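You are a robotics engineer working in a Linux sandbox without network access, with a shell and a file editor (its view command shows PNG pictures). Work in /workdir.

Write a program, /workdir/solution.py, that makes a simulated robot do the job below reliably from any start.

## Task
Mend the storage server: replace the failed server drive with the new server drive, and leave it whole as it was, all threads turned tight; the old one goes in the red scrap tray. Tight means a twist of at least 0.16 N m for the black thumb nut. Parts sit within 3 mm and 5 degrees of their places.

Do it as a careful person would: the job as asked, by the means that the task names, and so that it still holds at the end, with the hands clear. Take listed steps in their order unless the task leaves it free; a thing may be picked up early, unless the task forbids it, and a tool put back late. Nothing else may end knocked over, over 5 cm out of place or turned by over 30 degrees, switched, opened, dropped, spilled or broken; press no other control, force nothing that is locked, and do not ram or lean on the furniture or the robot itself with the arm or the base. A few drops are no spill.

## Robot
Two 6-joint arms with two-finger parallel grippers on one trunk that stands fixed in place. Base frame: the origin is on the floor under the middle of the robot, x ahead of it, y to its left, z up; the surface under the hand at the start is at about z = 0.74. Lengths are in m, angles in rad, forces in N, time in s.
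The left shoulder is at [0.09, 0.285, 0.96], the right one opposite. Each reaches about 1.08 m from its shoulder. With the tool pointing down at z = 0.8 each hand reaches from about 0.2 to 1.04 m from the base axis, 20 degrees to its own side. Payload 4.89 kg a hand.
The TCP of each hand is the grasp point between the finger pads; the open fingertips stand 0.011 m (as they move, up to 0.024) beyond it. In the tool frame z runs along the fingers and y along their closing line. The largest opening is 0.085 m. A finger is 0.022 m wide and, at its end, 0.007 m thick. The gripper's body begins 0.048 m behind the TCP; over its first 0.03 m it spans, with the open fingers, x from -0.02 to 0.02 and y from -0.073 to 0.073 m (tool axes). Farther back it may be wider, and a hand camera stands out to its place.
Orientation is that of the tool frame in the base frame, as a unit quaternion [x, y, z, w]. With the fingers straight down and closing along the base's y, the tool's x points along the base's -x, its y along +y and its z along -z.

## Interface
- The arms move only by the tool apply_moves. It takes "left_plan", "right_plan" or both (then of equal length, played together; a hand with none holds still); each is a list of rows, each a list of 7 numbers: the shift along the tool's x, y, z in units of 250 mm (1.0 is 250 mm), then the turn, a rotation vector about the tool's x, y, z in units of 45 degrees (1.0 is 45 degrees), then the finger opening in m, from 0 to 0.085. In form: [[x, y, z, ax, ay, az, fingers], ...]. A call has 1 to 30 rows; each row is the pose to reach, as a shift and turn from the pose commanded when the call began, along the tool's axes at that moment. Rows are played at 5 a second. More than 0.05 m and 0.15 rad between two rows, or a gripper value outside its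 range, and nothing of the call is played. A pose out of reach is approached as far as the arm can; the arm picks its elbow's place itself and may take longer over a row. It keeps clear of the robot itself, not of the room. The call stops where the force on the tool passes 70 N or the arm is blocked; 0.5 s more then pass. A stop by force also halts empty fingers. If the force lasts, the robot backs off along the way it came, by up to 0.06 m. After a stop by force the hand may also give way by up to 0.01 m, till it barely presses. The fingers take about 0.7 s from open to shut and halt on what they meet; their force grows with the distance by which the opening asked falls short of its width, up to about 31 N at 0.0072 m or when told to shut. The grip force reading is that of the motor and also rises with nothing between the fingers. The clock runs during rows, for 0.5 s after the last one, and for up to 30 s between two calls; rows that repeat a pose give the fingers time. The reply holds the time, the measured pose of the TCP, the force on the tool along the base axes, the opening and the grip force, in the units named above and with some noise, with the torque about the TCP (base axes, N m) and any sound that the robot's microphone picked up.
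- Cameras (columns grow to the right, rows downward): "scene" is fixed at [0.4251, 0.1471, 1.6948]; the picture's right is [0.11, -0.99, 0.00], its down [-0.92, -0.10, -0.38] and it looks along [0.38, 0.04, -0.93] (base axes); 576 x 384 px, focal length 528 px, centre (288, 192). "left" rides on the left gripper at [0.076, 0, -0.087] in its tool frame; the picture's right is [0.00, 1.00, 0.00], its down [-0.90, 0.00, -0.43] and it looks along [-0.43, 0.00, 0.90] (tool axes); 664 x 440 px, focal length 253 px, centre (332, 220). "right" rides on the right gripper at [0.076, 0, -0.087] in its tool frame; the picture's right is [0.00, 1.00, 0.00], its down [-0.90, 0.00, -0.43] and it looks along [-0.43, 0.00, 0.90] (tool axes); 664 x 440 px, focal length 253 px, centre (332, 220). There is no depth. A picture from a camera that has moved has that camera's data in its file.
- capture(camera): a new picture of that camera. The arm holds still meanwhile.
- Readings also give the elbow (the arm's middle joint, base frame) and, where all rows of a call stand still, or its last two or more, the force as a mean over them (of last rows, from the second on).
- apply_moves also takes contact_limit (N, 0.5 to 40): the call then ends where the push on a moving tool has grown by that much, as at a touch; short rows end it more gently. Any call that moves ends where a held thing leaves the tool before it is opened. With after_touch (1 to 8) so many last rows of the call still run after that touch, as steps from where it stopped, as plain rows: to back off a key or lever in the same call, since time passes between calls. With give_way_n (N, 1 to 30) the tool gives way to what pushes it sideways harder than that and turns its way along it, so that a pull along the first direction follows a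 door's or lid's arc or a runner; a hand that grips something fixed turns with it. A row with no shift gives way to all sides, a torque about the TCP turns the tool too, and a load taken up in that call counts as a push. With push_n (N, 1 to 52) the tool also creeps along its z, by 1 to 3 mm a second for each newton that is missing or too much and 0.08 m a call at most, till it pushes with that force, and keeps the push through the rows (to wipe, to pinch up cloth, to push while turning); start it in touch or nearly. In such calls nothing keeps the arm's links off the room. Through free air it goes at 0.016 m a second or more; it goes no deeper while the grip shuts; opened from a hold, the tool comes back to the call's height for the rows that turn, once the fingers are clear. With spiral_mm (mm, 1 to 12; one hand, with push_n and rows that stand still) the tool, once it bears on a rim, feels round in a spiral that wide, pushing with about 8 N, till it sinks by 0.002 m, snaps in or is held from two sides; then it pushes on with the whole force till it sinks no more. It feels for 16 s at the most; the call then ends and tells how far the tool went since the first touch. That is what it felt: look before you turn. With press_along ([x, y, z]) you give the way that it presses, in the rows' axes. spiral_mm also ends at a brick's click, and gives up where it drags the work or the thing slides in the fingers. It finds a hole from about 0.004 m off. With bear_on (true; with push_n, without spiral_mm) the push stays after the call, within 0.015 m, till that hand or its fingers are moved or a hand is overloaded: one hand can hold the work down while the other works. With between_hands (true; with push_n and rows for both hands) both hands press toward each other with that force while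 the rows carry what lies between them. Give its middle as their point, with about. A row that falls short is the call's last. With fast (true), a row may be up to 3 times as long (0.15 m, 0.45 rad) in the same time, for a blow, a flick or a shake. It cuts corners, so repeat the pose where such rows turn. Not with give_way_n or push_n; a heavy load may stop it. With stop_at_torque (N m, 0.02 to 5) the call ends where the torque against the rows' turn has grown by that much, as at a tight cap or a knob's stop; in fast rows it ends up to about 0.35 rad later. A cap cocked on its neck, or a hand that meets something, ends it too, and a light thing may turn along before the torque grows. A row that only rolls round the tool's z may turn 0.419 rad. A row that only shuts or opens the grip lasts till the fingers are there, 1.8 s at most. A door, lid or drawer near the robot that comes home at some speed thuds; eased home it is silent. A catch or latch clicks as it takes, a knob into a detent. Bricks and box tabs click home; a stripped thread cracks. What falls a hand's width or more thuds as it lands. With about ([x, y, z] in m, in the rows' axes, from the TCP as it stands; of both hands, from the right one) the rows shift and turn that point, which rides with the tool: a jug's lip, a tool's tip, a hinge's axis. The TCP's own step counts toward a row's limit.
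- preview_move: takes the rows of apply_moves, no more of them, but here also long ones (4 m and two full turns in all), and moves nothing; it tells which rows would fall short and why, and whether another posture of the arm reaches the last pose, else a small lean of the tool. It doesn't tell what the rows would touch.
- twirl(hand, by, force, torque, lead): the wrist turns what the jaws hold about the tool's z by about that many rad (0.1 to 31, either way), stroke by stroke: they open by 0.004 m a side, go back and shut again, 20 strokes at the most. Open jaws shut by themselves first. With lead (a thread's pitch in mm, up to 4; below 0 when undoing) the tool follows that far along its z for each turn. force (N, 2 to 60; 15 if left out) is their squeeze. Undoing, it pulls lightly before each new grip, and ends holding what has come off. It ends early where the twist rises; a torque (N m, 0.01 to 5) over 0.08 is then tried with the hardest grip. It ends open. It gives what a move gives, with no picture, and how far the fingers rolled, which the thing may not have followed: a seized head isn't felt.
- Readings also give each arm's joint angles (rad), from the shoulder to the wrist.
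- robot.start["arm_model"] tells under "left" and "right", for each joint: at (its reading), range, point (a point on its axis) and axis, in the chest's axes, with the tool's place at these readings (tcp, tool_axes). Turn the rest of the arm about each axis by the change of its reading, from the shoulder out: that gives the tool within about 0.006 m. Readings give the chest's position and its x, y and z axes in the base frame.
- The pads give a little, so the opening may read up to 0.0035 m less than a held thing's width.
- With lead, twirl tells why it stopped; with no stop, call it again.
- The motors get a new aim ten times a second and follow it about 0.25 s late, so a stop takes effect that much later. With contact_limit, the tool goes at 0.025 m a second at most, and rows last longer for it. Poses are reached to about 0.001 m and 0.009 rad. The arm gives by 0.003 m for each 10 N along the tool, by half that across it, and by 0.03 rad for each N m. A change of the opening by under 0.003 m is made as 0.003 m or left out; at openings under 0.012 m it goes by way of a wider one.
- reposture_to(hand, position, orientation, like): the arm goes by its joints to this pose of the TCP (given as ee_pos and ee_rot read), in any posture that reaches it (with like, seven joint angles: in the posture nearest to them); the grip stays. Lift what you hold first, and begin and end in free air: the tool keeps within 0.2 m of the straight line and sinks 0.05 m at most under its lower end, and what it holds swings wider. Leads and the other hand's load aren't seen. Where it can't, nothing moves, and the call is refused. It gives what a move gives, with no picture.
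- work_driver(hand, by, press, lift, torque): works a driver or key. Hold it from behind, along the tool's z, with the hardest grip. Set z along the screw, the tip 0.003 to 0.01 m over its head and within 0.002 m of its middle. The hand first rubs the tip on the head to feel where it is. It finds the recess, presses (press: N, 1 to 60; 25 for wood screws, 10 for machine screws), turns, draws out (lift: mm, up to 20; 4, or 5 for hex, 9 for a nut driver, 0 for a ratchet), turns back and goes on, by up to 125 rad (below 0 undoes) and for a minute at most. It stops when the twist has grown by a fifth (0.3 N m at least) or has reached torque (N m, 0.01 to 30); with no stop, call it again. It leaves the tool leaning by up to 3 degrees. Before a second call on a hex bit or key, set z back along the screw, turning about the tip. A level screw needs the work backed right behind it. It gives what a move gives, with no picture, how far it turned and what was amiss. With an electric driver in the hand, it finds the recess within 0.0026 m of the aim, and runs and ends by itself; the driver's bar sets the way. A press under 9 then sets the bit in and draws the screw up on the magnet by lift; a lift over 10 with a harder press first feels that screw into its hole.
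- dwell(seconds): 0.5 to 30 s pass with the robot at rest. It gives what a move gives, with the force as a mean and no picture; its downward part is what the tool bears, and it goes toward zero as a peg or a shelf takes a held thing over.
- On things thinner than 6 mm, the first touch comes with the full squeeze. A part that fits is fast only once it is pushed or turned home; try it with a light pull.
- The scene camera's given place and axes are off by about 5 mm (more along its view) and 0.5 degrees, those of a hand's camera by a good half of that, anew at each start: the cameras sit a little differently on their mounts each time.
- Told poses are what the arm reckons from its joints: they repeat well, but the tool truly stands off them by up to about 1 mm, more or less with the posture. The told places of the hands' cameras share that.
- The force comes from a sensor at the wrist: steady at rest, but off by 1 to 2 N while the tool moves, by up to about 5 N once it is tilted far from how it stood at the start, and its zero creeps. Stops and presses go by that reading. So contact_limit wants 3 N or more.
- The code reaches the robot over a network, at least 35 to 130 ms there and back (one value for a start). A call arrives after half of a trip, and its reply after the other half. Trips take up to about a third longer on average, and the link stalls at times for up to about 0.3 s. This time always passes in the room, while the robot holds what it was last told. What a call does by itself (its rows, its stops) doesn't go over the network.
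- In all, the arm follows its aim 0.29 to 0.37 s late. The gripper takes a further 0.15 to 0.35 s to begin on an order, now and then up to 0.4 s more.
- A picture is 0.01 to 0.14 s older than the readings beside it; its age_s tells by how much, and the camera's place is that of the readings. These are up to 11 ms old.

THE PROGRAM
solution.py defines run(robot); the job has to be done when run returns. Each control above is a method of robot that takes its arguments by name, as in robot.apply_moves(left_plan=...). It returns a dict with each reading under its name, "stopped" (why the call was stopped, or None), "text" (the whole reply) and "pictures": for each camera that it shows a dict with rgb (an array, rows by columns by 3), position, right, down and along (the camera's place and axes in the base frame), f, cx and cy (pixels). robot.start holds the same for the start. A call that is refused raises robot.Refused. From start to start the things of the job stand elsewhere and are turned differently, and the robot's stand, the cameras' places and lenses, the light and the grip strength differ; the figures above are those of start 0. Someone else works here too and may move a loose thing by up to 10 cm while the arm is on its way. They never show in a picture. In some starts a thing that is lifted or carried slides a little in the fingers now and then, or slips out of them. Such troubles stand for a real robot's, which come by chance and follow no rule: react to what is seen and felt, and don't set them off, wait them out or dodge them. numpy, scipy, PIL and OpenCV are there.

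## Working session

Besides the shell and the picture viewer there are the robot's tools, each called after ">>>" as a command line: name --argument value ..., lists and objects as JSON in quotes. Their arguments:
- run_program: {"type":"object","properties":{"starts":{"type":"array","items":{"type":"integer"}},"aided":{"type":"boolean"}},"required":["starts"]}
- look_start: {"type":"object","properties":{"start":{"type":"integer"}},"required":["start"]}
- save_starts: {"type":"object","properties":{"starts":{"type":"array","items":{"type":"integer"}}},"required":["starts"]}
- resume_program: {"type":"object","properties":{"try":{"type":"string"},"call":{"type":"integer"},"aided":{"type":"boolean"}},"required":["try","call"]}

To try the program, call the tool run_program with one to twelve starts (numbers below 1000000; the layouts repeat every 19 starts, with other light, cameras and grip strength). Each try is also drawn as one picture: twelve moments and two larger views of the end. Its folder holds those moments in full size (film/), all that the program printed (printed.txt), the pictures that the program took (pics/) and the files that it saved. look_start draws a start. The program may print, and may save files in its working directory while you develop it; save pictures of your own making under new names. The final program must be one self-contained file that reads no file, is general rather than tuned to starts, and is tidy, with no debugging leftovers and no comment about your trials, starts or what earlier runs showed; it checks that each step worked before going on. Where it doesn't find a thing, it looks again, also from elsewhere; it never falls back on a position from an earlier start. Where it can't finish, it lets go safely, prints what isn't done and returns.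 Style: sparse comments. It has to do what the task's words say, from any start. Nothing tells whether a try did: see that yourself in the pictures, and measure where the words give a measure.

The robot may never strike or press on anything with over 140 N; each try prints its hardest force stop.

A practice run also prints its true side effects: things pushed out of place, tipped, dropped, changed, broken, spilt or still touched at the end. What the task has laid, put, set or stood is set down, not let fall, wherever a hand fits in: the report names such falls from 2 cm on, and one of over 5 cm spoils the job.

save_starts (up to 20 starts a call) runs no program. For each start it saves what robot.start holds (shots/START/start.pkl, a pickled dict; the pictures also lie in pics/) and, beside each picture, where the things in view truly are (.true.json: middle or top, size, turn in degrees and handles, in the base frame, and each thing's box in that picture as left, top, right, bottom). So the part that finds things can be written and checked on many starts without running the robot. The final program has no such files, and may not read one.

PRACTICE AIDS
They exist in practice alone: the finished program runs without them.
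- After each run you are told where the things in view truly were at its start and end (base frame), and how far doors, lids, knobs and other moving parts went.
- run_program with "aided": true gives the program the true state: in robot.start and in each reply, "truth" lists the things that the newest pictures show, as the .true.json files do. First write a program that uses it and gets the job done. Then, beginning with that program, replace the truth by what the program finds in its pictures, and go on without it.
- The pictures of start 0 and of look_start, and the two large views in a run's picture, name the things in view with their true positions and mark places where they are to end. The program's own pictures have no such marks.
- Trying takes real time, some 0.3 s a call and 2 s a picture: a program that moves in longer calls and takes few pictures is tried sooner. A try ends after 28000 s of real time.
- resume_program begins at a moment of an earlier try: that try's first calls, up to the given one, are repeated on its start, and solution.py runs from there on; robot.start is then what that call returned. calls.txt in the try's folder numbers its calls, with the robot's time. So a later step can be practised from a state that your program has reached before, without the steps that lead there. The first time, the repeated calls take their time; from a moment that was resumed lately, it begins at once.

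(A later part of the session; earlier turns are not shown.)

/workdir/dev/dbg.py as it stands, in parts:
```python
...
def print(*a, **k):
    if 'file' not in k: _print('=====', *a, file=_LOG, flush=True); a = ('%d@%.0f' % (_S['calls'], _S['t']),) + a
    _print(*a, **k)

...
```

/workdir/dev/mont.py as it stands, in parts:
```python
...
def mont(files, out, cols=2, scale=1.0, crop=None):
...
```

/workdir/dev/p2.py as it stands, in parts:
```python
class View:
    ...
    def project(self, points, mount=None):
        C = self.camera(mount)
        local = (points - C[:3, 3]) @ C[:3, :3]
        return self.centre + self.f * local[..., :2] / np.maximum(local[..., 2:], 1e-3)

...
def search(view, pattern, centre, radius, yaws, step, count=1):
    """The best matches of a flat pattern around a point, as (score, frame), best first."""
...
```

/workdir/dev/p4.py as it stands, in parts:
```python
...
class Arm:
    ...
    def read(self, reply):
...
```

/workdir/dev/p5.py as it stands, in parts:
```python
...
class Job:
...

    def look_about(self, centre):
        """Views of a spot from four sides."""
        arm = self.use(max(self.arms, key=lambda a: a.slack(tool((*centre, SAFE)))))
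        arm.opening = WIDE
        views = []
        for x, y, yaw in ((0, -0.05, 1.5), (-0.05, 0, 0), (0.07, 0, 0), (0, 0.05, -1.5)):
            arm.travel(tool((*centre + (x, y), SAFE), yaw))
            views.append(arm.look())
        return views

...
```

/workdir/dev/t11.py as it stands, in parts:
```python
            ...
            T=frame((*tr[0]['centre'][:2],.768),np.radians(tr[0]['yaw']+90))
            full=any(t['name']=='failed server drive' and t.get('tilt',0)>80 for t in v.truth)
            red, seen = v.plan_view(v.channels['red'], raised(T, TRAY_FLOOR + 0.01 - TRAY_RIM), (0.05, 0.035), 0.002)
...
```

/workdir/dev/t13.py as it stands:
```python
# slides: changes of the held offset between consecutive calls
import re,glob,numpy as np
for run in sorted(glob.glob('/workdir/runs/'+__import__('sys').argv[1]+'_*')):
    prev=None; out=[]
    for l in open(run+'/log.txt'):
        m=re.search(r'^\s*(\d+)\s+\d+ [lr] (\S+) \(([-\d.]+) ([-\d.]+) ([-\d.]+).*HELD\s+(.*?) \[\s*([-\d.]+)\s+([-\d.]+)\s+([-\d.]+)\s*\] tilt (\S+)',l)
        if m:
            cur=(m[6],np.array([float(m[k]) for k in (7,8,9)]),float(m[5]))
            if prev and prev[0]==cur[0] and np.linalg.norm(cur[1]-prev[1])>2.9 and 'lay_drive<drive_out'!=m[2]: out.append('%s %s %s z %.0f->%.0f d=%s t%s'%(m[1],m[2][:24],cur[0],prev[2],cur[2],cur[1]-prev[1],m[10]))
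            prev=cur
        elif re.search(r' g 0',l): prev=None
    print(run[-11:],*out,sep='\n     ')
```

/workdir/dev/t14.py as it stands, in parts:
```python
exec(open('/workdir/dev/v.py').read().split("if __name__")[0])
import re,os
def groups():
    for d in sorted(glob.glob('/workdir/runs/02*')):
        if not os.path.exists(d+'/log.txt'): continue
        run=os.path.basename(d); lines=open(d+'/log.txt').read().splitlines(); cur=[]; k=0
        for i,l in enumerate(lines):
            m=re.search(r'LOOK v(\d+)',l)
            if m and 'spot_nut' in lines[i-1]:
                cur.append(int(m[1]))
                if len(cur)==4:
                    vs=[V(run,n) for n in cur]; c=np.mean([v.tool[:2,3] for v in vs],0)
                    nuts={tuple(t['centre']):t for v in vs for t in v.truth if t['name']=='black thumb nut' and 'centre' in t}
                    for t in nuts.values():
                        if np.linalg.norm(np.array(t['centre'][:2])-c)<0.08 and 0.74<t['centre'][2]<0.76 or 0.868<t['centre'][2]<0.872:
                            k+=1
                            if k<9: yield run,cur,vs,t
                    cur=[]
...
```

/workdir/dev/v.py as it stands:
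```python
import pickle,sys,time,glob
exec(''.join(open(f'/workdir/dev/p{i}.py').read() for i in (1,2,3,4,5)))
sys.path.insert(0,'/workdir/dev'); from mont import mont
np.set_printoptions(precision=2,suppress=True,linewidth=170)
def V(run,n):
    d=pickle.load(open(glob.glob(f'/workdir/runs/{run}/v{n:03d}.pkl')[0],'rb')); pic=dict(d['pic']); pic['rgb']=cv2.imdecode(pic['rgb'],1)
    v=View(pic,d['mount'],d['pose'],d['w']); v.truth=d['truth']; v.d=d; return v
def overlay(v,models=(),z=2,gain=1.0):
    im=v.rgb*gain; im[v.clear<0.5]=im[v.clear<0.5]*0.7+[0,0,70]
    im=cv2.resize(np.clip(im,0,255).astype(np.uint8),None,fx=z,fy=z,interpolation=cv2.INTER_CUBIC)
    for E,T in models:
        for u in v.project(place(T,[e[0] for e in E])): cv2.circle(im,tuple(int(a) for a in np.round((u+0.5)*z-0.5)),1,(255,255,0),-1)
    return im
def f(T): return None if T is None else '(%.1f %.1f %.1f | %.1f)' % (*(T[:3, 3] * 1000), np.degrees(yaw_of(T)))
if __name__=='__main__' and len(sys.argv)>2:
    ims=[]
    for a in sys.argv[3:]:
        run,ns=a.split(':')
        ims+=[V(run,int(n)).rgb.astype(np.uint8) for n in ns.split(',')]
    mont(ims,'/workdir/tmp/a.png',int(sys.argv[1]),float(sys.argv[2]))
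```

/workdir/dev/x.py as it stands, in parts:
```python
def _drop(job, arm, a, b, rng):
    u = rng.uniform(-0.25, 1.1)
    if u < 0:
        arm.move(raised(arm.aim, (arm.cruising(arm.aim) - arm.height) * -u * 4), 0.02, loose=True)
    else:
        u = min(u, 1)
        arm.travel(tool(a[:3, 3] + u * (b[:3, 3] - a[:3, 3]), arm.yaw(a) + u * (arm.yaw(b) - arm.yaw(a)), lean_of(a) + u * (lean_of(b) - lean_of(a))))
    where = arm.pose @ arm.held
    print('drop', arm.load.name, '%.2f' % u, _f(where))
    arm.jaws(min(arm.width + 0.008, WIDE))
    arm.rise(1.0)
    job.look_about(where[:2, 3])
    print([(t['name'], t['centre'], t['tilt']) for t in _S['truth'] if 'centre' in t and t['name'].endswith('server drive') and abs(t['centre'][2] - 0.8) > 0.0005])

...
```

View /workdir/tmp/a.png

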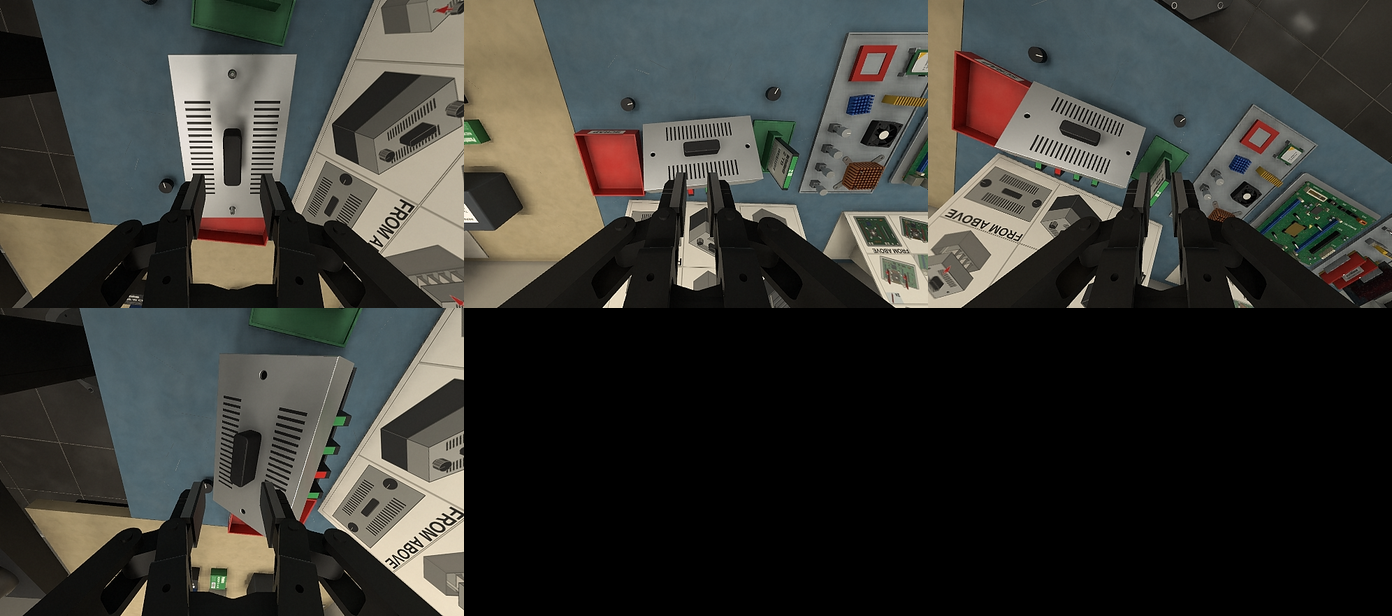

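```bash
cd /workdir && python3 dev/t13.py 023 | tr '\n' ' ' | sed 's/ 023/\n023/g' | sed 's/  */ /g' | grep "d=" | cut -c1-300; cat runs/015_start3/printed.txt | head -5; cat > /tmp/t.py <<'EOF'
exec(open('/workdir/dev/v.py').read().split("if __name__")[0])
import re,os
ims=[]; sets=[]
for d in sorted(glob.glob('/workdir/runs/023_*')):
    run=os.path.basename(d); lines=open(d+'/log.txt').read().splitlines(); cur=[]; k=0
    for i,l in enumerate(lines):
        m=re.search(r'LOOK v(\d+)',l)
        if m and 'look_about' in lines[i-1]:
            cur.append(int(m[1]))
            if len(cur)==4:
                vs=[V(run,n) for n in cur]
                name=['failed server drive','server drive'][k]; k+=1
                ts=[t for v in vs for t in v.truth if t['name']==name and 'centre' in t and (name[0]=='f' or abs(t['centre'][2]-0.8)>0.0005)]
                t=ts[0]; sets.append((run,cur,name,t))
                c=np.array(t['centre'])
                v=max(vs,key=lambda v:-np.abs(v.project(c)-[332,130]).max())
                u=v.project(c)
                ims.append(cv2.getRectSubPix(v.rgb.astype(np.uint8),(240,240),tuple(map(float,u))))
                cv2.putText(ims[-1],run[9:]+name[0],(2,14),0,0.5,(255,255,0))
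                cur=[]
pickle.dump(sets,open('/workdir/tmp/drops.pkl','wb'))
print(sets[0][3])
mont(ims,'/workdir/tmp/a.png',6,1.0)
EOF
python3 /tmp/t.py
```

```text
/023_start0 58 move<unscrew<nut_off b nut z 898->910 d=[0. 0. 9.] t1 98 move<pull_drive<run drive z 858->923 d=[0. 0. 3.] t0 /023_start1
023_start14 122 move<pick_spare<run drive z 846->896 d=[1. 0. 7.] t0
023_start18 /023_start2 /023_start3 82 move<travel<set_down hood z 962->962 d=[ 0. 43. 74.] t42 /023_start4 41 move<rise<travel b nut z 908->930 d=[ 0. 0. -3.] t0 /023_start5 /023_start7 /023_start9 
130@664 putting on the hood: the left arm fell short
177@905 tightening a nut: the nut is tight too early
198@935 tightening a nut: it does not keep still
208@942 tightening a nut: it does not keep still
208@942 NOT DONE tightening a nut
{'name': 'failed server drive', 'centre': [0.797, -0.055, 0.794], 'size': [0.01, 0.07, 0.1], 'yaw': 179.0, 'tilt': 0, 'foot_top_z': [0.744, 0.844]}
```

View /workdir/tmp/a.png

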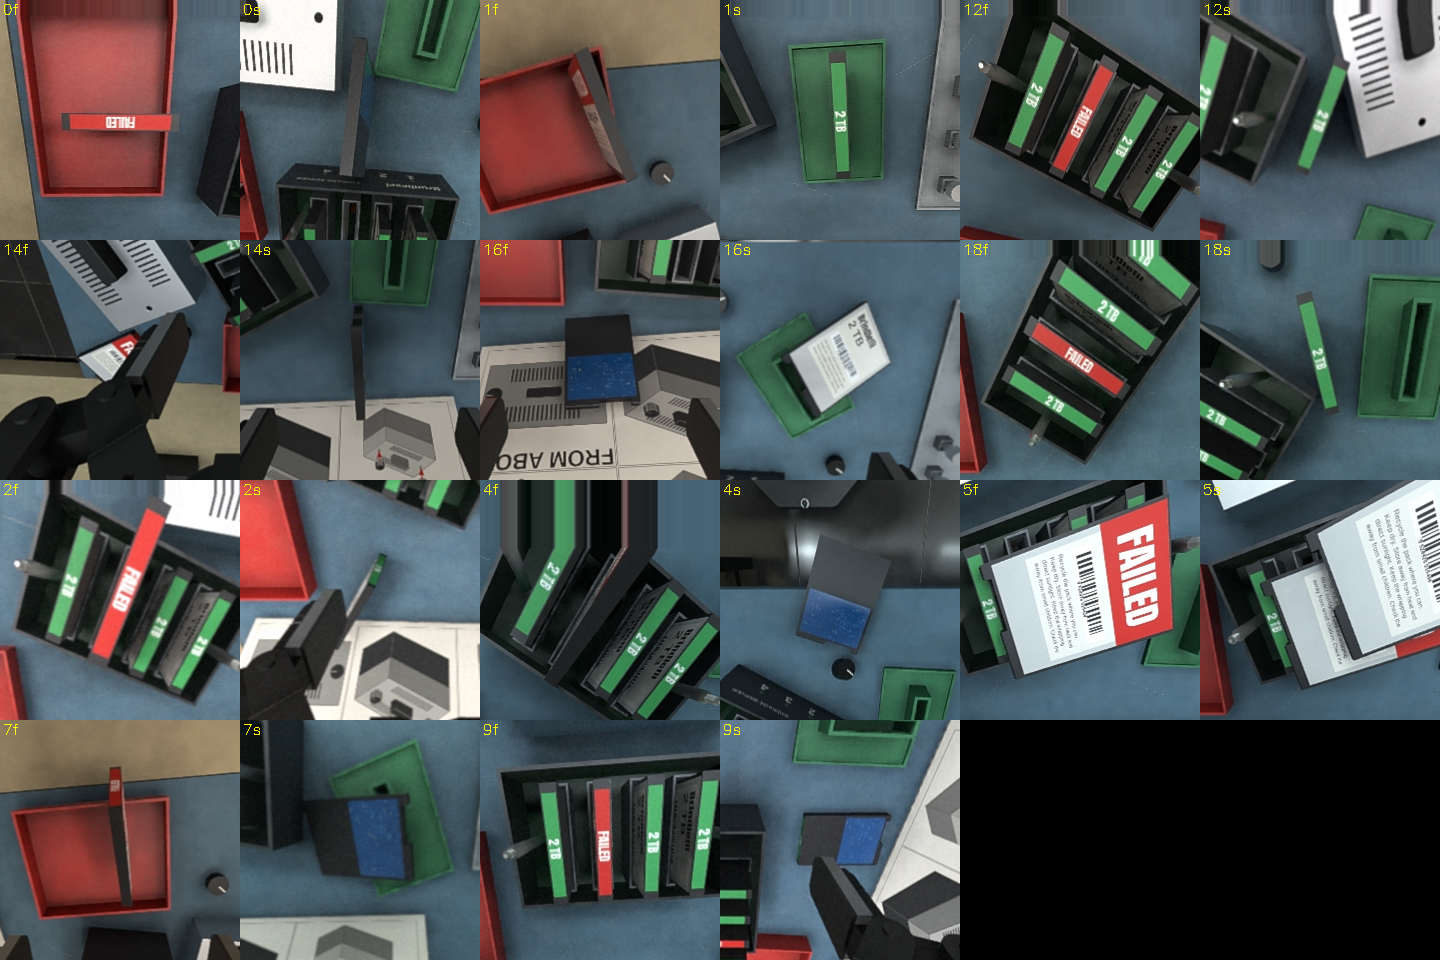

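```bash
cd /workdir; cat dev/build.sh; wc -l dev/p*.py; cat dev/p1.py dev/p2.py
```

```text
#!/bin/bash
cd /workdir
cat dev/p1.py dev/p2.py dev/p3.py dev/p4.py dev/p5.py > solution.py
for f in "$@"; do cat dev/$f.py >> solution.py; done
python3 -c "import ast;ast.parse(open('solution.py').read())" && wc -l solution.py
   77 dev/p1.py
  215 dev/p2.py
  330 dev/p3.py
  253 dev/p4.py
  624 dev/p5.py
 1499 total
"""Swaps the failed drive of the storage server and closes the server again."""
import copy
from collections import namedtuple
from functools import partial

import cv2
import numpy as np
from scipy.optimize import least_squares
from scipy.spatial.transform import Rotation

PI = np.pi
UP = np.array([0.0, 0.0, 1.0])
CAMERA = (0.076, 0.0, -0.087)


def wrap(angle, period=2 * PI):
    return (angle + period / 2) % period - period / 2


def frame(position=(0, 0, 0), yaw=0.0):
    T = np.eye(4)
    T[:3, :3] = Rotation.from_euler('z', yaw).as_matrix()
    T[:3, 3] = position
    return T


def twist(values):
    T = frame(values[:3])
    T[:3, :3] = Rotation.from_rotvec(values[3:]).as_matrix()
    return T


def untwist(T):
    return np.r_[T[:3, 3], Rotation.from_matrix(T[:3, :3]).as_rotvec()]


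def place(T, points):
    return np.asarray(points, float) @ T[:3, :3].T + T[:3, 3]


def yaw_of(T):
    return np.arctan2(-T[0, 1], T[1, 1])


def lean_of(T):
    return np.arctan2(-T[2, 0], -T[2, 2])


def gap(a, b):
    """Horizontal distance between two frames."""
    return np.linalg.norm(a[:2, 3] - b[:2, 3])


def tool(position, yaw=0.0, lean=0.0):
    """Fingers down. At yaw 0 the camera is on the robot's side; a positive lean lowers it."""
    return frame(position, yaw) @ twist([0, 0, 0, 0, PI - lean, 0])


def raised(T, height):
    return frame(UP * height) @ T


def at_height(T, z):
    return raised(T, z - T[2, 3])


def tilt_of(T):
    return np.arccos(np.clip(T[2, 2], -1, 1))


def covers(T, half, point):
    return np.all(np.abs((point[:2] - T[:2, 3]) @ frame(yaw=yaw_of(T))[:2, :2]) < half)


def corners(T, part, margin=0.0):
    x, y = np.add(part.half, margin)
    return place(T, [(a, b, c) for a in (-x, x) for b in (-y, y) for c in (part.bottom - margin, part.top + margin)])


class View:
    """One picture. `mount` is the camera's correction, shared with its arm and refined in place."""

    def __init__(self, picture, mount=None, tool_pose=None, opening=0.085):
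        self.rgb = picture['rgb'].astype(np.float32)
        self.f = picture['f']
        self.centre = np.array([picture['cx'], picture['cy']]) - 0.5
        self.told = frame(picture['position'] if tool_pose is None else place(tool_pose, CAMERA))
        self.told[:3, :3] = np.column_stack([picture[k] for k in ('right', 'down', 'along')])
        self.mount = np.zeros(6) if mount is None else mount
        self.tool = tool_pose
        r, g, b = cv2.split(self.rgb)
        green, red = g - (r + b) / 2, r - (g + b) / 2
        white = self.rgb.min(-1)
        self.channels = {'grey': (r + g + b) / 3, 'white': white, 'lit': 2 * self.rgb.max(-1) - white,
                         'green': green, 'red': red, 'vivid': np.maximum(green, red)}
        self.clear = np.ones(r.shape, np.float32)
        if tool_pose is not None:
            self.mask_gripper(opening)

    def camera(self, mount=None):
        return self.told @ twist(self.mount if mount is None else mount)

    def project(self, points, mount=None):
        C = self.camera(mount)
        local = (points - C[:3, 3]) @ C[:3, :3]
        return self.centre + self.f * local[..., :2] / np.maximum(local[..., 2:], 1e-3)

    def mask_gripper(self, opening):
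        half, tip = opening / 2, finger_tip(opening)
        boxes = [(0.012, half - 0.001, half + 0.009, tip - 0.04, tip),
                 (0.009, half + 0.006, half + 0.017, tip - 0.04, tip - 0.012),
                 (0.02, half * 0.75, half + 0.012, -0.06, tip - 0.042),
                 (0.012, half * 0.75, half + 0.028, -0.06, tip - 0.04),
                 (0.012, half * 0.4, 0.045 + half * 0.7, -0.075, tip - 0.055),
                 (0.022, 0, 0.04, -0.085, -0.058)]
        margin = 5 if self.mount.any() else 21
        for side in (-1, 1):
            for x, y0, y1, z0, z1 in boxes:
                self.mask(place(self.tool, [(a, side * b, c) for a in (-x, x) for b in (y0, y1) for c in (z0, z1)]))
        self.clear = cv2.erode(self.clear, np.ones((margin, margin), np.uint8))

    def mask(self, points):
        cv2.fillConvexPoly(self.clear, cv2.convexHull(self.project(points).astype(np.int32)), 0)

    def without(self, solids):
        view = copy.copy(self)
        view.clear = self.clear.copy()
        for points in solids:
            view.mask(points)
        return view

    def sample(self, image, pixels):
        pixels = np.asarray(pixels, np.float32)
        flat = pixels.reshape(-1, pixels.shape[-2], 2)
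        values = cv2.remap(image, flat, None, cv2.INTER_LINEAR, borderValue=0)
        return values.reshape(pixels.shape[:-1] + image.shape[2:])

    def plan_view(self, image, T, half, step):
        """The image as it lies on the xy plane of T (rows along x), and where it is seen."""
        xs, ys = (np.arange(-round(h / step), round(h / step) + 1) * step for h in half)
        grid = np.stack([*np.meshgrid(xs, ys, indexing='ij'), np.zeros((len(xs), len(ys)))], -1)
        pixels = self.project(place(T, grid))
        return self.sample(image, pixels), self.sample(self.clear, pixels) > 0.99

    def mean(self, channel, points):
        pixels = self.project(np.asarray(points))
        seen = self.sample(self.clear, pixels) > 0.99
        return np.median(self.sample(self.channels[channel], pixels)[seen]) if seen.sum() > 2 else np.nan


def finger_tip(opening):
    return np.interp(opening, [0, 0.025, 0.045, 0.07, 0.085], [0.024, 0.0235, 0.0215, 0.016, 0.011])


def edge(start, end, outward, count, channel, sign, limit=1.0):
    """Samples of a straight edge; sign 1 is brighter inside, -1 darker inside, 0 either."""
    start, end = np.array(start, float), np.array(end, float)
    along = (end - start) / np.linalg.norm(end - start)
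    return [(start + (end - start) * t, along, np.array(outward, float), channel, sign, limit)
            for t in (np.arange(count) + 1) / (count + 1)]


def outline(x, y, z, hx, hy, counts, channel, sign, limit=1.0):
    edges = []
    for s in (-1, 1):
        edges += edge((x - hx, y + s * hy, z), (x + hx, y + s * hy, z), (0, s, 0), counts[0], channel, sign, limit)
        edges += edge((x + s * hx, y - hy, z), (x + s * hx, y + hy, z), (s, 0, 0), counts[1], channel, sign)
    return edges


def arc(x, y, z, radius, angles, channel, sign):
    return [(np.array([x + radius * c, y + radius * s, z]), np.array([-s, c, 0]), np.array([c, s, 0]),
             channel, sign, 1.0) for c, s in zip(np.cos(angles), np.sin(angles))]


def find_edges(view, model, T, span):
    """Looks across each model edge for the picture's edge; also counts the edges that agree and those in view."""
    model = [e for e in model if e[5] >= span]
    points, along, outward, channel, sign, _ = (np.array(column) for column in zip(*model))
    at = view.project(place(T, points))
    tangent = view.project(place(T, points + 1e-4 * along)) - at
    tangent /= np.linalg.norm(tangent, axis=1, keepdims=True)
    normal = tangent[:, ::-1] * [1, -1]
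    scale = np.sum((view.project(place(T, points + 1e-4 * outward)) - at) * normal, 1) / 1e-4
    normal *= np.sign(scale)[:, None]
    reach = np.clip(np.abs(scale) * span, 1.6, 24)
    offsets = np.arange(-np.ceil(reach.max()) - 1.5, np.ceil(reach.max()) + 1.6, 0.5)
    line = at[:, None] + offsets[:, None] * normal[:, None]
    profile = np.zeros(line.shape[:2])
    for name in set(channel):
        rows = channel == name
        profile[rows] = np.mean([view.sample(view.channels[name], line[rows] + k * tangent[rows, None])
                                 for k in (-1, 0, 1)], 0)
    drop = profile[:, :-3] - profile[:, 3:]
    drop = np.where(sign[:, None] == 0, np.abs(drop), drop * sign[:, None])
    offsets = (offsets[:-3] + offsets[3:]) / 2
    clear = view.sample(view.clear, line) > 0.99
    peak = np.zeros_like(drop, bool)
    peak[:, 1:-1] = (drop[:, 1:-1] >= drop[:, :-2]) & (drop[:, 1:-1] > drop[:, 2:])
    near = np.abs(offsets) / reach[:, None]
    merit = drop * (1 - 0.5 * near ** 2) * (peak & (near <= 1) & clear[:, :-3] & clear[:, 3:])
    best = np.clip(merit.argmax(1), 1, len(offsets) - 2)
    rows = np.arange(len(best))
    seen = view.sample(view.clear, at) > 0.99
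    found = seen & (merit[rows, best] > 6)
    a, b, c = (drop[rows, best + k] for k in (-1, 0, 1))
    shift = offsets[best] + 0.25 * (a - c) / np.minimum(a - 2 * b + c, -1e-6)
    pixels = at + shift[:, None] * normal
    return (points[found], pixels[found], normal[found]), np.sum(found & (np.abs(shift) < 0.8)), seen.sum()


def agreement(view, model, T, span=0.001):
    _, good, seen = find_edges(view, model, T, span)
    return good / max(seen, 0.25 * len(model))


def support(view, model, T, span=0.001):
    _, good, seen = find_edges(view, model, T, span)
    return 2 * good - seen


def misfit(view, match, T, mount=None):
    points, pixels, normals = match
    return np.sum((view.project(place(T, points), mount) - pixels) * normals, 1)


def soften(residual, scale):
    return scale * np.sign(residual) * np.sqrt(np.log1p((residual / scale) ** 2))


FLAT = (0.03, 0.03, 1e-5, 1e-5, 1e-5, 0.2)
LEVEL = (0.03, 0.03, 0.002, 1e-5, 1e-5, 0.2)
FREE = (0.03, 0.03, 0.02, 0.1, 0.1, 0.2)


def fit(views, model, guess, freedom=FLAT, spans=(0.006, 0.004, 0.002, 0.001)):
    """Refines a pose on the edges of the views; returns it with the share of edges that agree."""
    freedom = np.array(freedom)
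    x = np.zeros(6)
    for span in spans:
        T = guess @ twist(x * freedom)
        matches = [find_edges(v, model, T, span)[0] for v in views]
        scale = max(0.4, span * 400)

        def residual(values):
            moved = guess @ twist(values * freedom)
            return np.concatenate([soften(misfit(v, m, moved), scale) for v, m in zip(views, matches)] + [values])
        x = least_squares(residual, x, method='lm', max_nfev=100).x
    T = guess @ twist(x * freedom)
    return T, np.mean([agreement(v, model, T, spans[-1]) for v in views])


def draw(patches, xs, ys, step):
    image = np.zeros((len(xs), len(ys)), np.float32)
    for x, y, hx, hy, value in patches:
        if hy is None:
            inside = hx - np.hypot(xs[:, None] - x, ys - y)
        else:
            inside = np.minimum(hx - abs(xs[:, None] - x), hy - abs(ys - y))
        image += np.clip(inside / step + 0.5, 0, 1) * (value - image)
    return image


def search(view, pattern, centre, radius, yaws, step, count=1):
    """The best matches of a flat pattern around a point, as (score, frame), best first."""
    channel, half, patches = pattern
    xs, ys = (np.arange(-round(h / step), round(h / step) + 1) * step for h in half)
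    template = cv2.GaussianBlur(draw(patches, xs, ys, step), (0, 0), 1.0)
    apart = min(half)
    found = []
    for yaw in yaws:
        T = frame(centre, yaw)
        image, seen = view.plan_view(view.channels[channel], T, np.add(half, radius), step)
        if not seen.any():
            continue
        image[~seen] = np.median(image[seen])
        image = cv2.GaussianBlur(image, (0, 0), 1.0)
        score = cv2.matchTemplate(image, template, cv2.TM_CCOEFF_NORMED)
        middle = np.s_[len(xs) // 2:len(xs) // 2 + score.shape[0], len(ys) // 2:len(ys) // 2 + score.shape[1]]
        level, square, share = (cv2.blur(a, template.shape[::-1])[middle] for a in (image, image ** 2, 1.0 * seen))
        spread = np.sqrt(np.maximum(square - level ** 2, 0))
        score *= spread / np.hypot(spread, 5) * np.clip(share * 2, 0, 1)
        for _ in range(count):
            i, j = np.unravel_index(score.argmax(), score.shape)
            offset = np.subtract((i, j), np.array(score.shape) // 2) * step
            found.append((score[i, j], T @ frame((*offset, 0))))
            cv2.circle(score, (int(j), int(i)), int(apart / step), -1, -1)
    best = []
    for score, T in sorted(found, key=lambda m: -m[0]):
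        if all(gap(T, other) > apart for _, other in best):
            best.append((score, T))
    return best[:count]
```

```bash
cd /workdir; cat dev/p3.py
```

```text
# Heights over the bench, and sizes. The server's frame lies in the middle of its hood's top, y along it.
BENCH = 0.74
SERVER_TOP, HOOD_HEIGHT = 0.118, 0.048
NUT_HEIGHT, NUT_COLLAR, NUT_RADIUS, COLLAR_RADIUS = 0.018, 0.005, 0.0117, 0.006
KNURL = UP * (NUT_COLLAR + NUT_HEIGHT) / 2
STUDS, BAYS, BAY_TOP = (0.07, -0.07), (0.045, 0.015, -0.015, -0.045), -0.008
DRIVE_LENGTH, SPARE_TOP, TRAY_FLOOR, TRAY_RIM = 0.1, 0.104, 0.004, 0.028
PITCH, THREAD = 0.0008, 0.005
VENT_PITCH = 0.006
ALL_YAWS = np.radians(np.arange(-90, 90, 6))

Part = namedtuple('Part', 'name half bottom top')
NUT = Part('nut', (NUT_RADIUS, NUT_RADIUS), 0, NUT_HEIGHT)
HOOD = Part('hood', (0.05, 0.084), -HOOD_HEIGHT, 0)
FAILED = Part('failed drive', (0.035, 0.005), -DRIVE_LENGTH, 0)
SPARE = FAILED._replace(name='new drive')
SERVER = Part('server', HOOD.half, -SERVER_TOP, 0)
HANDLE = Part('handle', (0.008, 0.027), 0, 0.02)

HOOD_EDGES = outline(0, 0, 0, 0.05, 0.084, (14, 20), 'grey', 0) + [
    e for x in (-0.03, 0.03) for k in range(-8, 9)
    for e in outline(x, VENT_PITCH * k, 0, 0.011, 0.001, (3, 1), 'grey', -1, limit=0.0025)]
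HOOD_PATTERN = ('white', (0.056, 0.09), [
    (0, 0, 0.056, 0.09, 0.4), (0, 0, 0.05, 0.084, 1), (0, 0, 0.009, 0.027, 0.1),
    (0.03, 0, 0.011, 0.05, 0.65), (-0.03, 0, 0.011, 0.05, 0.65),
    (0, 0.07, 0.012, None, 0.55), (0, -0.07, 0.012, None, 0.55)])
HOLDER_PATTERN = ('green', (0.072, 0.054), [(0, 0, 0.06, 0.0425, 1), (0, 0, 0.035, 0.012, 0.7)])
STRIP_PATTERN = ('green', (0.036, 0.0075), [(0, 0, 0.03, 0.0042, 1), (0, 0, 0.006, 0.003, 0.5)])
TRAY_PATTERN = ('red', (0.087, 0.072), [(0, 0, 0.075, 0.06, 1)])
TRAY_EDGES = outline(0, 0, 0, 0.075, 0.06, (15, 12), 'red', 1)
NUT_PATTERN = ('lit', (0.021, 0.021), [(0, 0, 0.021, 0.021, 1), (0, 0, 0.0135, None, 0)])
NUT_HULLS = [[(radius * np.cos(a), radius * np.sin(a), z) for a in np.arange(24) * PI / 12 for z in ends]
             for radius, ends in ((NUT_RADIUS, (NUT_COLLAR, NUT_HEIGHT)), (COLLAR_RADIUS, (0, NUT_COLLAR)))]
# A nut comes to rest upright, upside down, on collar and knurl, or on its side: (tilt, heading).
NUT_POSTURES = [(0, 0), (PI, 0)] + [(tilt, k * PI / 18) for tilt in (0.72, PI / 2) for k in range(36)]


def strip_edges(y=0.0, z=0.0, channel='green'):
    return outline(0, y, z, 0.0302, 0.0042, (12, 4), channel, 1)


def nut_edges(view, T):
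    """The outline of an upright nut (frame at its foot): far half of the top, near half of the knurl's base."""
    camera = place(np.linalg.inv(T), view.camera()[:3, 3])
    towards = np.arctan2(camera[1], camera[0])
    half = np.linspace(-1.45, 1.45, 21)
    return (arc(0, 0, NUT_HEIGHT, NUT_RADIUS, towards + PI + half, 'lit', -1)
            + arc(0, 0, NUT_COLLAR, NUT_RADIUS, towards + half, 'lit', -1))


def like(T, reference):
    """T, turned by half a turn if that brings it nearer to the reference."""
    return T if abs(wrap(yaw_of(T) - yaw_of(reference))) <= PI / 2 else T @ frame(yaw=PI)


def attempts(guess):
    """Search windows (radius, yaws), first the near one."""
    yield 0.012, yaw_of(guess) + np.radians(np.arange(-6, 7, 3))
    yield 0.13, yaw_of(guess) + ALL_YAWS


def fit_hood(view, T, freedom):
    T, share = fit([view], HOOD_EDGES, T, freedom)
    for _ in range(3):
        # The vents repeat, so the fit may have caught the wrong ones.
        shift = max(range(-12, 13), key=lambda k: support(view, HOOD_EDGES, T @ frame((0, k * VENT_PITCH, 0))))
        if shift == 0:
            break
        T, share = fit([view], HOOD_EDGES, T @ frame((0, shift * VENT_PITCH, 0)), freedom, (0.002, 0.001))
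    return T, share


def see_hood(view, guess, freedom=FREE):
    best, most = fit_hood(view, guess, freedom)
    for radius, yaws in attempts(guess):
        if most > 0.86:
            break
        for _, T in search(view, HOOD_PATTERN, guess[:3, 3], radius, yaws, 0.002, 2):
            T, share = fit_hood(view, T, freedom)
            if share > most:
                best, most = T, share
    return best if most > 0.75 else None


def see_server(view, guess):
    """The closed server, whose height is known."""
    hood = see_hood(view, guess, LEVEL)
    return None if hood is None else at_height(hood, guess[2, 3])


def see_case(view, guess, bays=BAYS):
    """The open server, by the strips of the drives in these bays and by its rim."""
    pattern = ('vivid', (0.04, 0.08), [(0, y, 0.03, 0.0042, 1) for y in bays])
    strips = [e for y in bays for e in strip_edges(y, BAY_TOP, 'vivid')]
    rim = outline(0, 0, -HOOD_HEIGHT, 0.0501, 0.0842, (8, 12), 'grey', 0)
    for radius, yaws in attempts(guess):
        for score, T in search(view, pattern, guess[:3, 3] + BAY_TOP * UP, radius, yaws, 0.0015, 3):
            T, share = fit([view], strips, raised(T, -BAY_TOP), LEVEL, (0.003, 0.002, 0.001))
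            if share > 0.55 and agreement(view, rim, T, 0.002) > 0.3 and abs(T[2, 3] - guess[2, 3]) < 0.005:
                return at_height(T, guess[2, 3])
    return None


def see_strip(view, guess, radius):
    yaws = yaw_of(guess) + np.radians(np.arange(-9, 10, 3))
    for score, T in search(view, STRIP_PATTERN, guess[:3, 3], radius, yaws, 0.001):
        T, share = fit([view], strip_edges(), T, FLAT, (0.003, 0.002, 0.001))
        if score > 0.4 and share > 0.6:
            return T
    return None


def holders(view, centre, radius, yaws):
    """Places where the new drive may stand, as (score, frame of its top)."""
    found = []
    for score, T in search(view, HOLDER_PATTERN, centre - (SPARE_TOP - 0.006) * UP, radius, yaws, 0.003, 3):
        T = raised(T, SPARE_TOP - 0.006)
        strips = search(view, STRIP_PATTERN, T[:3, 3], 0.015, yaw_of(T) + np.radians([-8, -4, 0, 4, 8]), 0.0015)
        found += [((score + more) / 2, top) for more, top in strips]
    return sorted(found, key=lambda m: -m[0])


def see_spare(view, guess):
    found = see_strip(view, guess, 0.008)
    if found is None:
        for score, T in holders(view, guess[:3, 3], 0.13, yaw_of(guess) + ALL_YAWS):
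            found = see_strip(view, T, 0.005) if score > 0.45 else None
            if found is not None:
                break
    return found


def see_tray(view, guess):
    """The tray by its rim, whatever lies in it."""
    starts = [guess]
    for yaws in np.array_split(yaw_of(guess) + ALL_YAWS, 5):
        starts += [T for _, T in search(view, TRAY_PATTERN, guess[:3, 3], 0.13, yaws, 0.003, 3)]
    rim = [0.96 * e[0] for e in TRAY_EDGES]
    fits = [fit([view], TRAY_EDGES, T, FLAT, (0.012, 0.008, 0.004, 0.002)) for T in starts]
    trays = [T for T, share in fits if share > 0.55 and view.mean('red', place(T, rim)) > 20]
    return max(trays, key=lambda T: support(view, TRAY_EDGES, T, 0.002), default=None)


def see_nut(view, guess):
    """An upright nut close to the guess."""
    for score, T in search(view, NUT_PATTERN, guess[:3, 3] + KNURL, 0.01, [0], 0.0015):
        T = frame(-KNURL) @ T
        T, share = fit([view], nut_edges(view, T), T, (0.03, 0.03) + (1e-5,) * 4, (0.004, 0.002, 0.001))
        if score > 0.45 and share > 0.65:
            return T
    return None


def underside(nut):
    return place(nut, NUT_HULLS)[..., 2].min()


def shows_mark(view, top):
    """Whether this face bears the white line of a nut's top."""
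    rings = [[(r * np.cos(a), r * np.sin(a), 0) for a in np.arange(36) * PI / 18] for r in (0.004, 0.006, 0.008)]
    white = view.sample(view.channels['white'], view.project(place(top, rings)))
    return np.median(white.max(1)) - np.median(white) > 50


def nut_posture(views, point):
    """How a nut lies near this point of a level surface, by its silhouettes; returns (likeness, frame)."""
    plane, step, size = frame(point + KNURL), 0.0005, 54
    sights = []
    for view in views:
        lit, seen = view.plan_view(view.channels['lit'], plane, (0.037, 0.037), step)
        if seen.mean() > 0.3:
            dark = np.clip((0.6 - lit / (np.percentile(lit[seen], 70) + 1)) / 0.12, -1, 1)
            sights.append((view.camera()[:3, 3], np.float32(dark * seen), np.float32(seen)))
    best = (0.0, None)
    for tilt, heading in NUT_POSTURES if len(sights) > 1 else []:
        T = frame(point, heading) @ twist([0, 0, 0, 0, tilt, 0]) @ frame(-KNURL)
        T = raised(T, point[2] - underside(T))
        match, weight = 0, 0
        for eye, dark, seen in sights:
            shape = np.zeros((2 * size + 1, 2 * size + 1), np.float32)
            for rays in place(T, NUT_HULLS) - eye:
                cast = eye + rays * (plane[2, 3] - eye[2]) / rays[:, 2:] - point
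                cv2.fillConvexPoly(shape, cv2.convexHull(np.int32(np.round(cast[:, 1::-1] / step + size))), 1)
            around = cv2.dilate(shape, np.ones((13, 13), np.uint8))
            match = match + cv2.matchTemplate(dark, 2 * shape - around, cv2.TM_CCORR)
            weight = weight + np.maximum(cv2.matchTemplate(seen, around, cv2.TM_CCORR), 0.6 * around.sum())
        likeness = match / weight
        if likeness.max() > best[0]:
            shift = np.subtract(np.unravel_index(likeness.argmax(), likeness.shape), len(likeness) // 2) * step
            best = (likeness.max(), frame((*shift, 0)) @ T)
    likeness, T = best
    if T is not None and abs(T[2, 2]) > 0.99:
        top = frame((*T[:2, 3], point[2] + NUT_HEIGHT))
        upright = sum(shows_mark(view, top) for view in views) >= 2
        T = raised(top, -NUT_HEIGHT) if upright else top @ twist([0, 0, 0, PI, 0, 0])
    return likeness, T


def dark_spots(views, centre):
    """Points of the level surface through the centre where something like a nut shows."""
    spots = []
    for view in views:
        for score, T in search(view, NUT_PATTERN, centre + KNURL, 0.2, [0], 0.002, 6):
            point = T[:3, 3] - KNURL
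            if score > 0.4 and all(np.linalg.norm(point - other) > 0.008 for other in spots):
                spots.append(point)
    return spots


def stud_is_bare(view, server, stud):
    ring = [(0.007 * np.cos(a), stud + 0.007 * np.sin(a), 0.02) for a in np.arange(12) * PI / 6]
    sheet = [(x, 0.9 * stud, 0) for x in (-0.04, -0.03, -0.02, 0.02, 0.03, 0.04)]
    return view.mean('lit', place(server, ring)) > 0.4 * view.mean('lit', place(server, sheet))


def strip_colour(view, T):
    points = place(T, [(x, 0, 0) for x in np.linspace(-0.028, 0.028, 29)])
    return next((colour for colour in ('red', 'green') if view.mean(colour, points) > 20), None)


def redness(view, T, half):
    """The share of red in a level patch, as far as it is in view."""
    red, seen = view.plan_view(view.channels['red'], T, half, 0.002)
    return np.mean(red[seen] > 20) if seen.mean() > 0.2 else 1.0


def tray_is_there(view, tray):
    return redness(view, tray, (0.072, 0.057)) > 0.85


def tray_is_empty(view, tray):
    return redness(view, raised(tray, TRAY_FLOOR + 0.01 - TRAY_RIM), (0.05, 0.035)) > 0.75


def held_nut(view, guess):
    """The nut between the fingers; the picture tells its shift along the tool's x, the height is taken as given."""
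    rim = [e for e in nut_edges(view, guess) if abs(e[2][0]) > 0.6]
    T, share = fit([view], rim, guess, (0.005,) + (1e-5,) * 5, (0.006, 0.003, 0.0015))
    return T if share > 0.5 else None


def held_drive(view, guess):
    """A drive pinched by its faces (frame at its top), seen on its edge."""
    near = np.sign(place(np.linalg.inv(guess), view.camera()[:3, 3])[0])
    x, half = 0.035 * near, 0.0047
    model = strip_edges() + edge((x, -half, -DRIVE_LENGTH), (x, half, -DRIVE_LENGTH), (0, 0, -1), 4, 'grey', -1)
    for s in (-1, 1):
        model += edge((x, s * half, -0.02), (x, s * half, -DRIVE_LENGTH), (0, s, 0), 12, 'grey', -1)
    T, share = fit([view], model, guess, (0.01, 0.0005, 0.01, 0.01, 0.1, 0.005), (0.012, 0.008, 0.004, 0.002, 0.001))
    return T if share > 0.6 else None


def calibrate(views, hood, mount, height):
    """Finds how the camera sits on the hand from several views of the hood; returns the hood's frame."""
    matches = []
    for view in views:
        T = see_hood(view, hood)
        if T is not None:
            matches.append((view, find_edges(view, HOOD_EDGES, like(T, hood), 0.001)[0]))
    if len(matches) < len(views) - 1:
        return None
    start = frame((*hood[:2, 3], height), yaw_of(hood))

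    def residual(x):
        T = start @ frame(x[:3], x[3])
        return np.concatenate([soften(misfit(v, m, T, x[4:]), 0.5) for v, m in matches]
                              + [x[4:] / 0.005, 3 * soften(x[2:3] / 0.001, 1.0)])
    x = least_squares(residual, np.r_[np.zeros(4), mount], x_scale=0.001).x
    T = start @ frame(x[:3], x[3])
    if max(np.median(np.abs(misfit(v, m, T, x[4:]))) for v, m in matches) > 0.5:
        return None
    mount[:] = x[4:]
    return T


class Floor:
    """Where the bench is bare, judged by its colour."""
    STEP, HALF = 0.005, (0.4, 0.5)

    def __init__(self, views, origin):
        self.origin = origin
        xs, ys = (np.arange(-round(h / self.STEP), round(h / self.STEP) + 1) * self.STEP for h in self.HALF)
        self.points = np.stack(np.meshgrid(xs + origin[0], ys + origin[1], indexing='ij'), -1)
        bare = np.zeros(self.points.shape[:2], bool)
        near = np.linalg.norm(self.points - origin[:2], axis=-1) < 0.25
        for view in views:
            image, seen = view.plan_view(cv2.GaussianBlur(view.rgb, (0, 0), 1.0), frame(origin), self.HALF, self.STEP)
            total = image.sum(-1) + 1
            hue = image[..., ::2] / total[..., None]
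            lit = seen & near & (total > 120)
            if lit.sum() < 100:
                continue
            counts, *bins = np.histogram2d(*hue[lit].T, bins=50, range=[(0, 0.3), (0.3, 0.7)])
            if counts.max() < 5:
                continue
            peak = np.unravel_index(cv2.GaussianBlur(counts, (0, 0), 1.5).argmax(), counts.shape)
            alike = np.linalg.norm(hue - [b[k] + (b[1] - b[0]) / 2 for b, k in zip(bins, peak)], axis=-1) < 0.04
            level = total / np.median(total[alike & lit])
            bare |= seen & alike & (level > 0.5) & (level < 1.7)
        self.bare = cv2.medianBlur(bare.astype(np.uint8), 3)

    def is_bare(self, point):
        return self.bare.flat[np.linalg.norm(self.points - point[:2], axis=-1).argmin()]

    def room(self, boxes):
        """Distance of each point from the nearest thing or edge."""
        bare = self.bare.copy()
        for T, half, _ in boxes:
            local = (self.points - T[:2, 3]) @ frame(yaw=yaw_of(T))[:2, :2]
            bare[np.all(np.abs(local) < half, -1)] = 0
        bare[[0, -1]] = bare[:, [0, -1]] = 0
        return cv2.distanceTransform(bare, cv2.DIST_L2, 5) * self.STEP

    def places(self, boxes, half, yaws, margin, near):
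        """Frames on the bench for a footprint, the roomiest (up to the margin) and nearest first."""
        room = self.room(boxes)
        ticks = np.arange(-20, 21) * self.STEP
        cells = np.stack(np.meshgrid(ticks, ticks, indexing='ij'), -1)
        cost = 0.03 * np.linalg.norm(self.points - near[:2], axis=-1) + 0.02 * self.points[..., 0]
        merits = []
        for rank, yaw in enumerate(yaws):
            footprint = np.all(np.abs(cells @ frame(yaw=yaw)[:2, :2]) <= half, -1)
            left = cv2.erode(room, footprint.astype(np.uint8))
            merits.append(np.where(left > 0.3 * margin, np.minimum(left, margin) - cost - 0.0002 * rank, -np.inf))
        merits = np.array(merits)[:, ::2, ::2]
        for index in np.argsort(-merits, axis=None)[:np.isfinite(merits).sum()]:
            k, i, j = np.unravel_index(index, merits.shape)
            yield frame((*self.points[2 * i, 2 * j], self.origin[2]), yaws[k])
```

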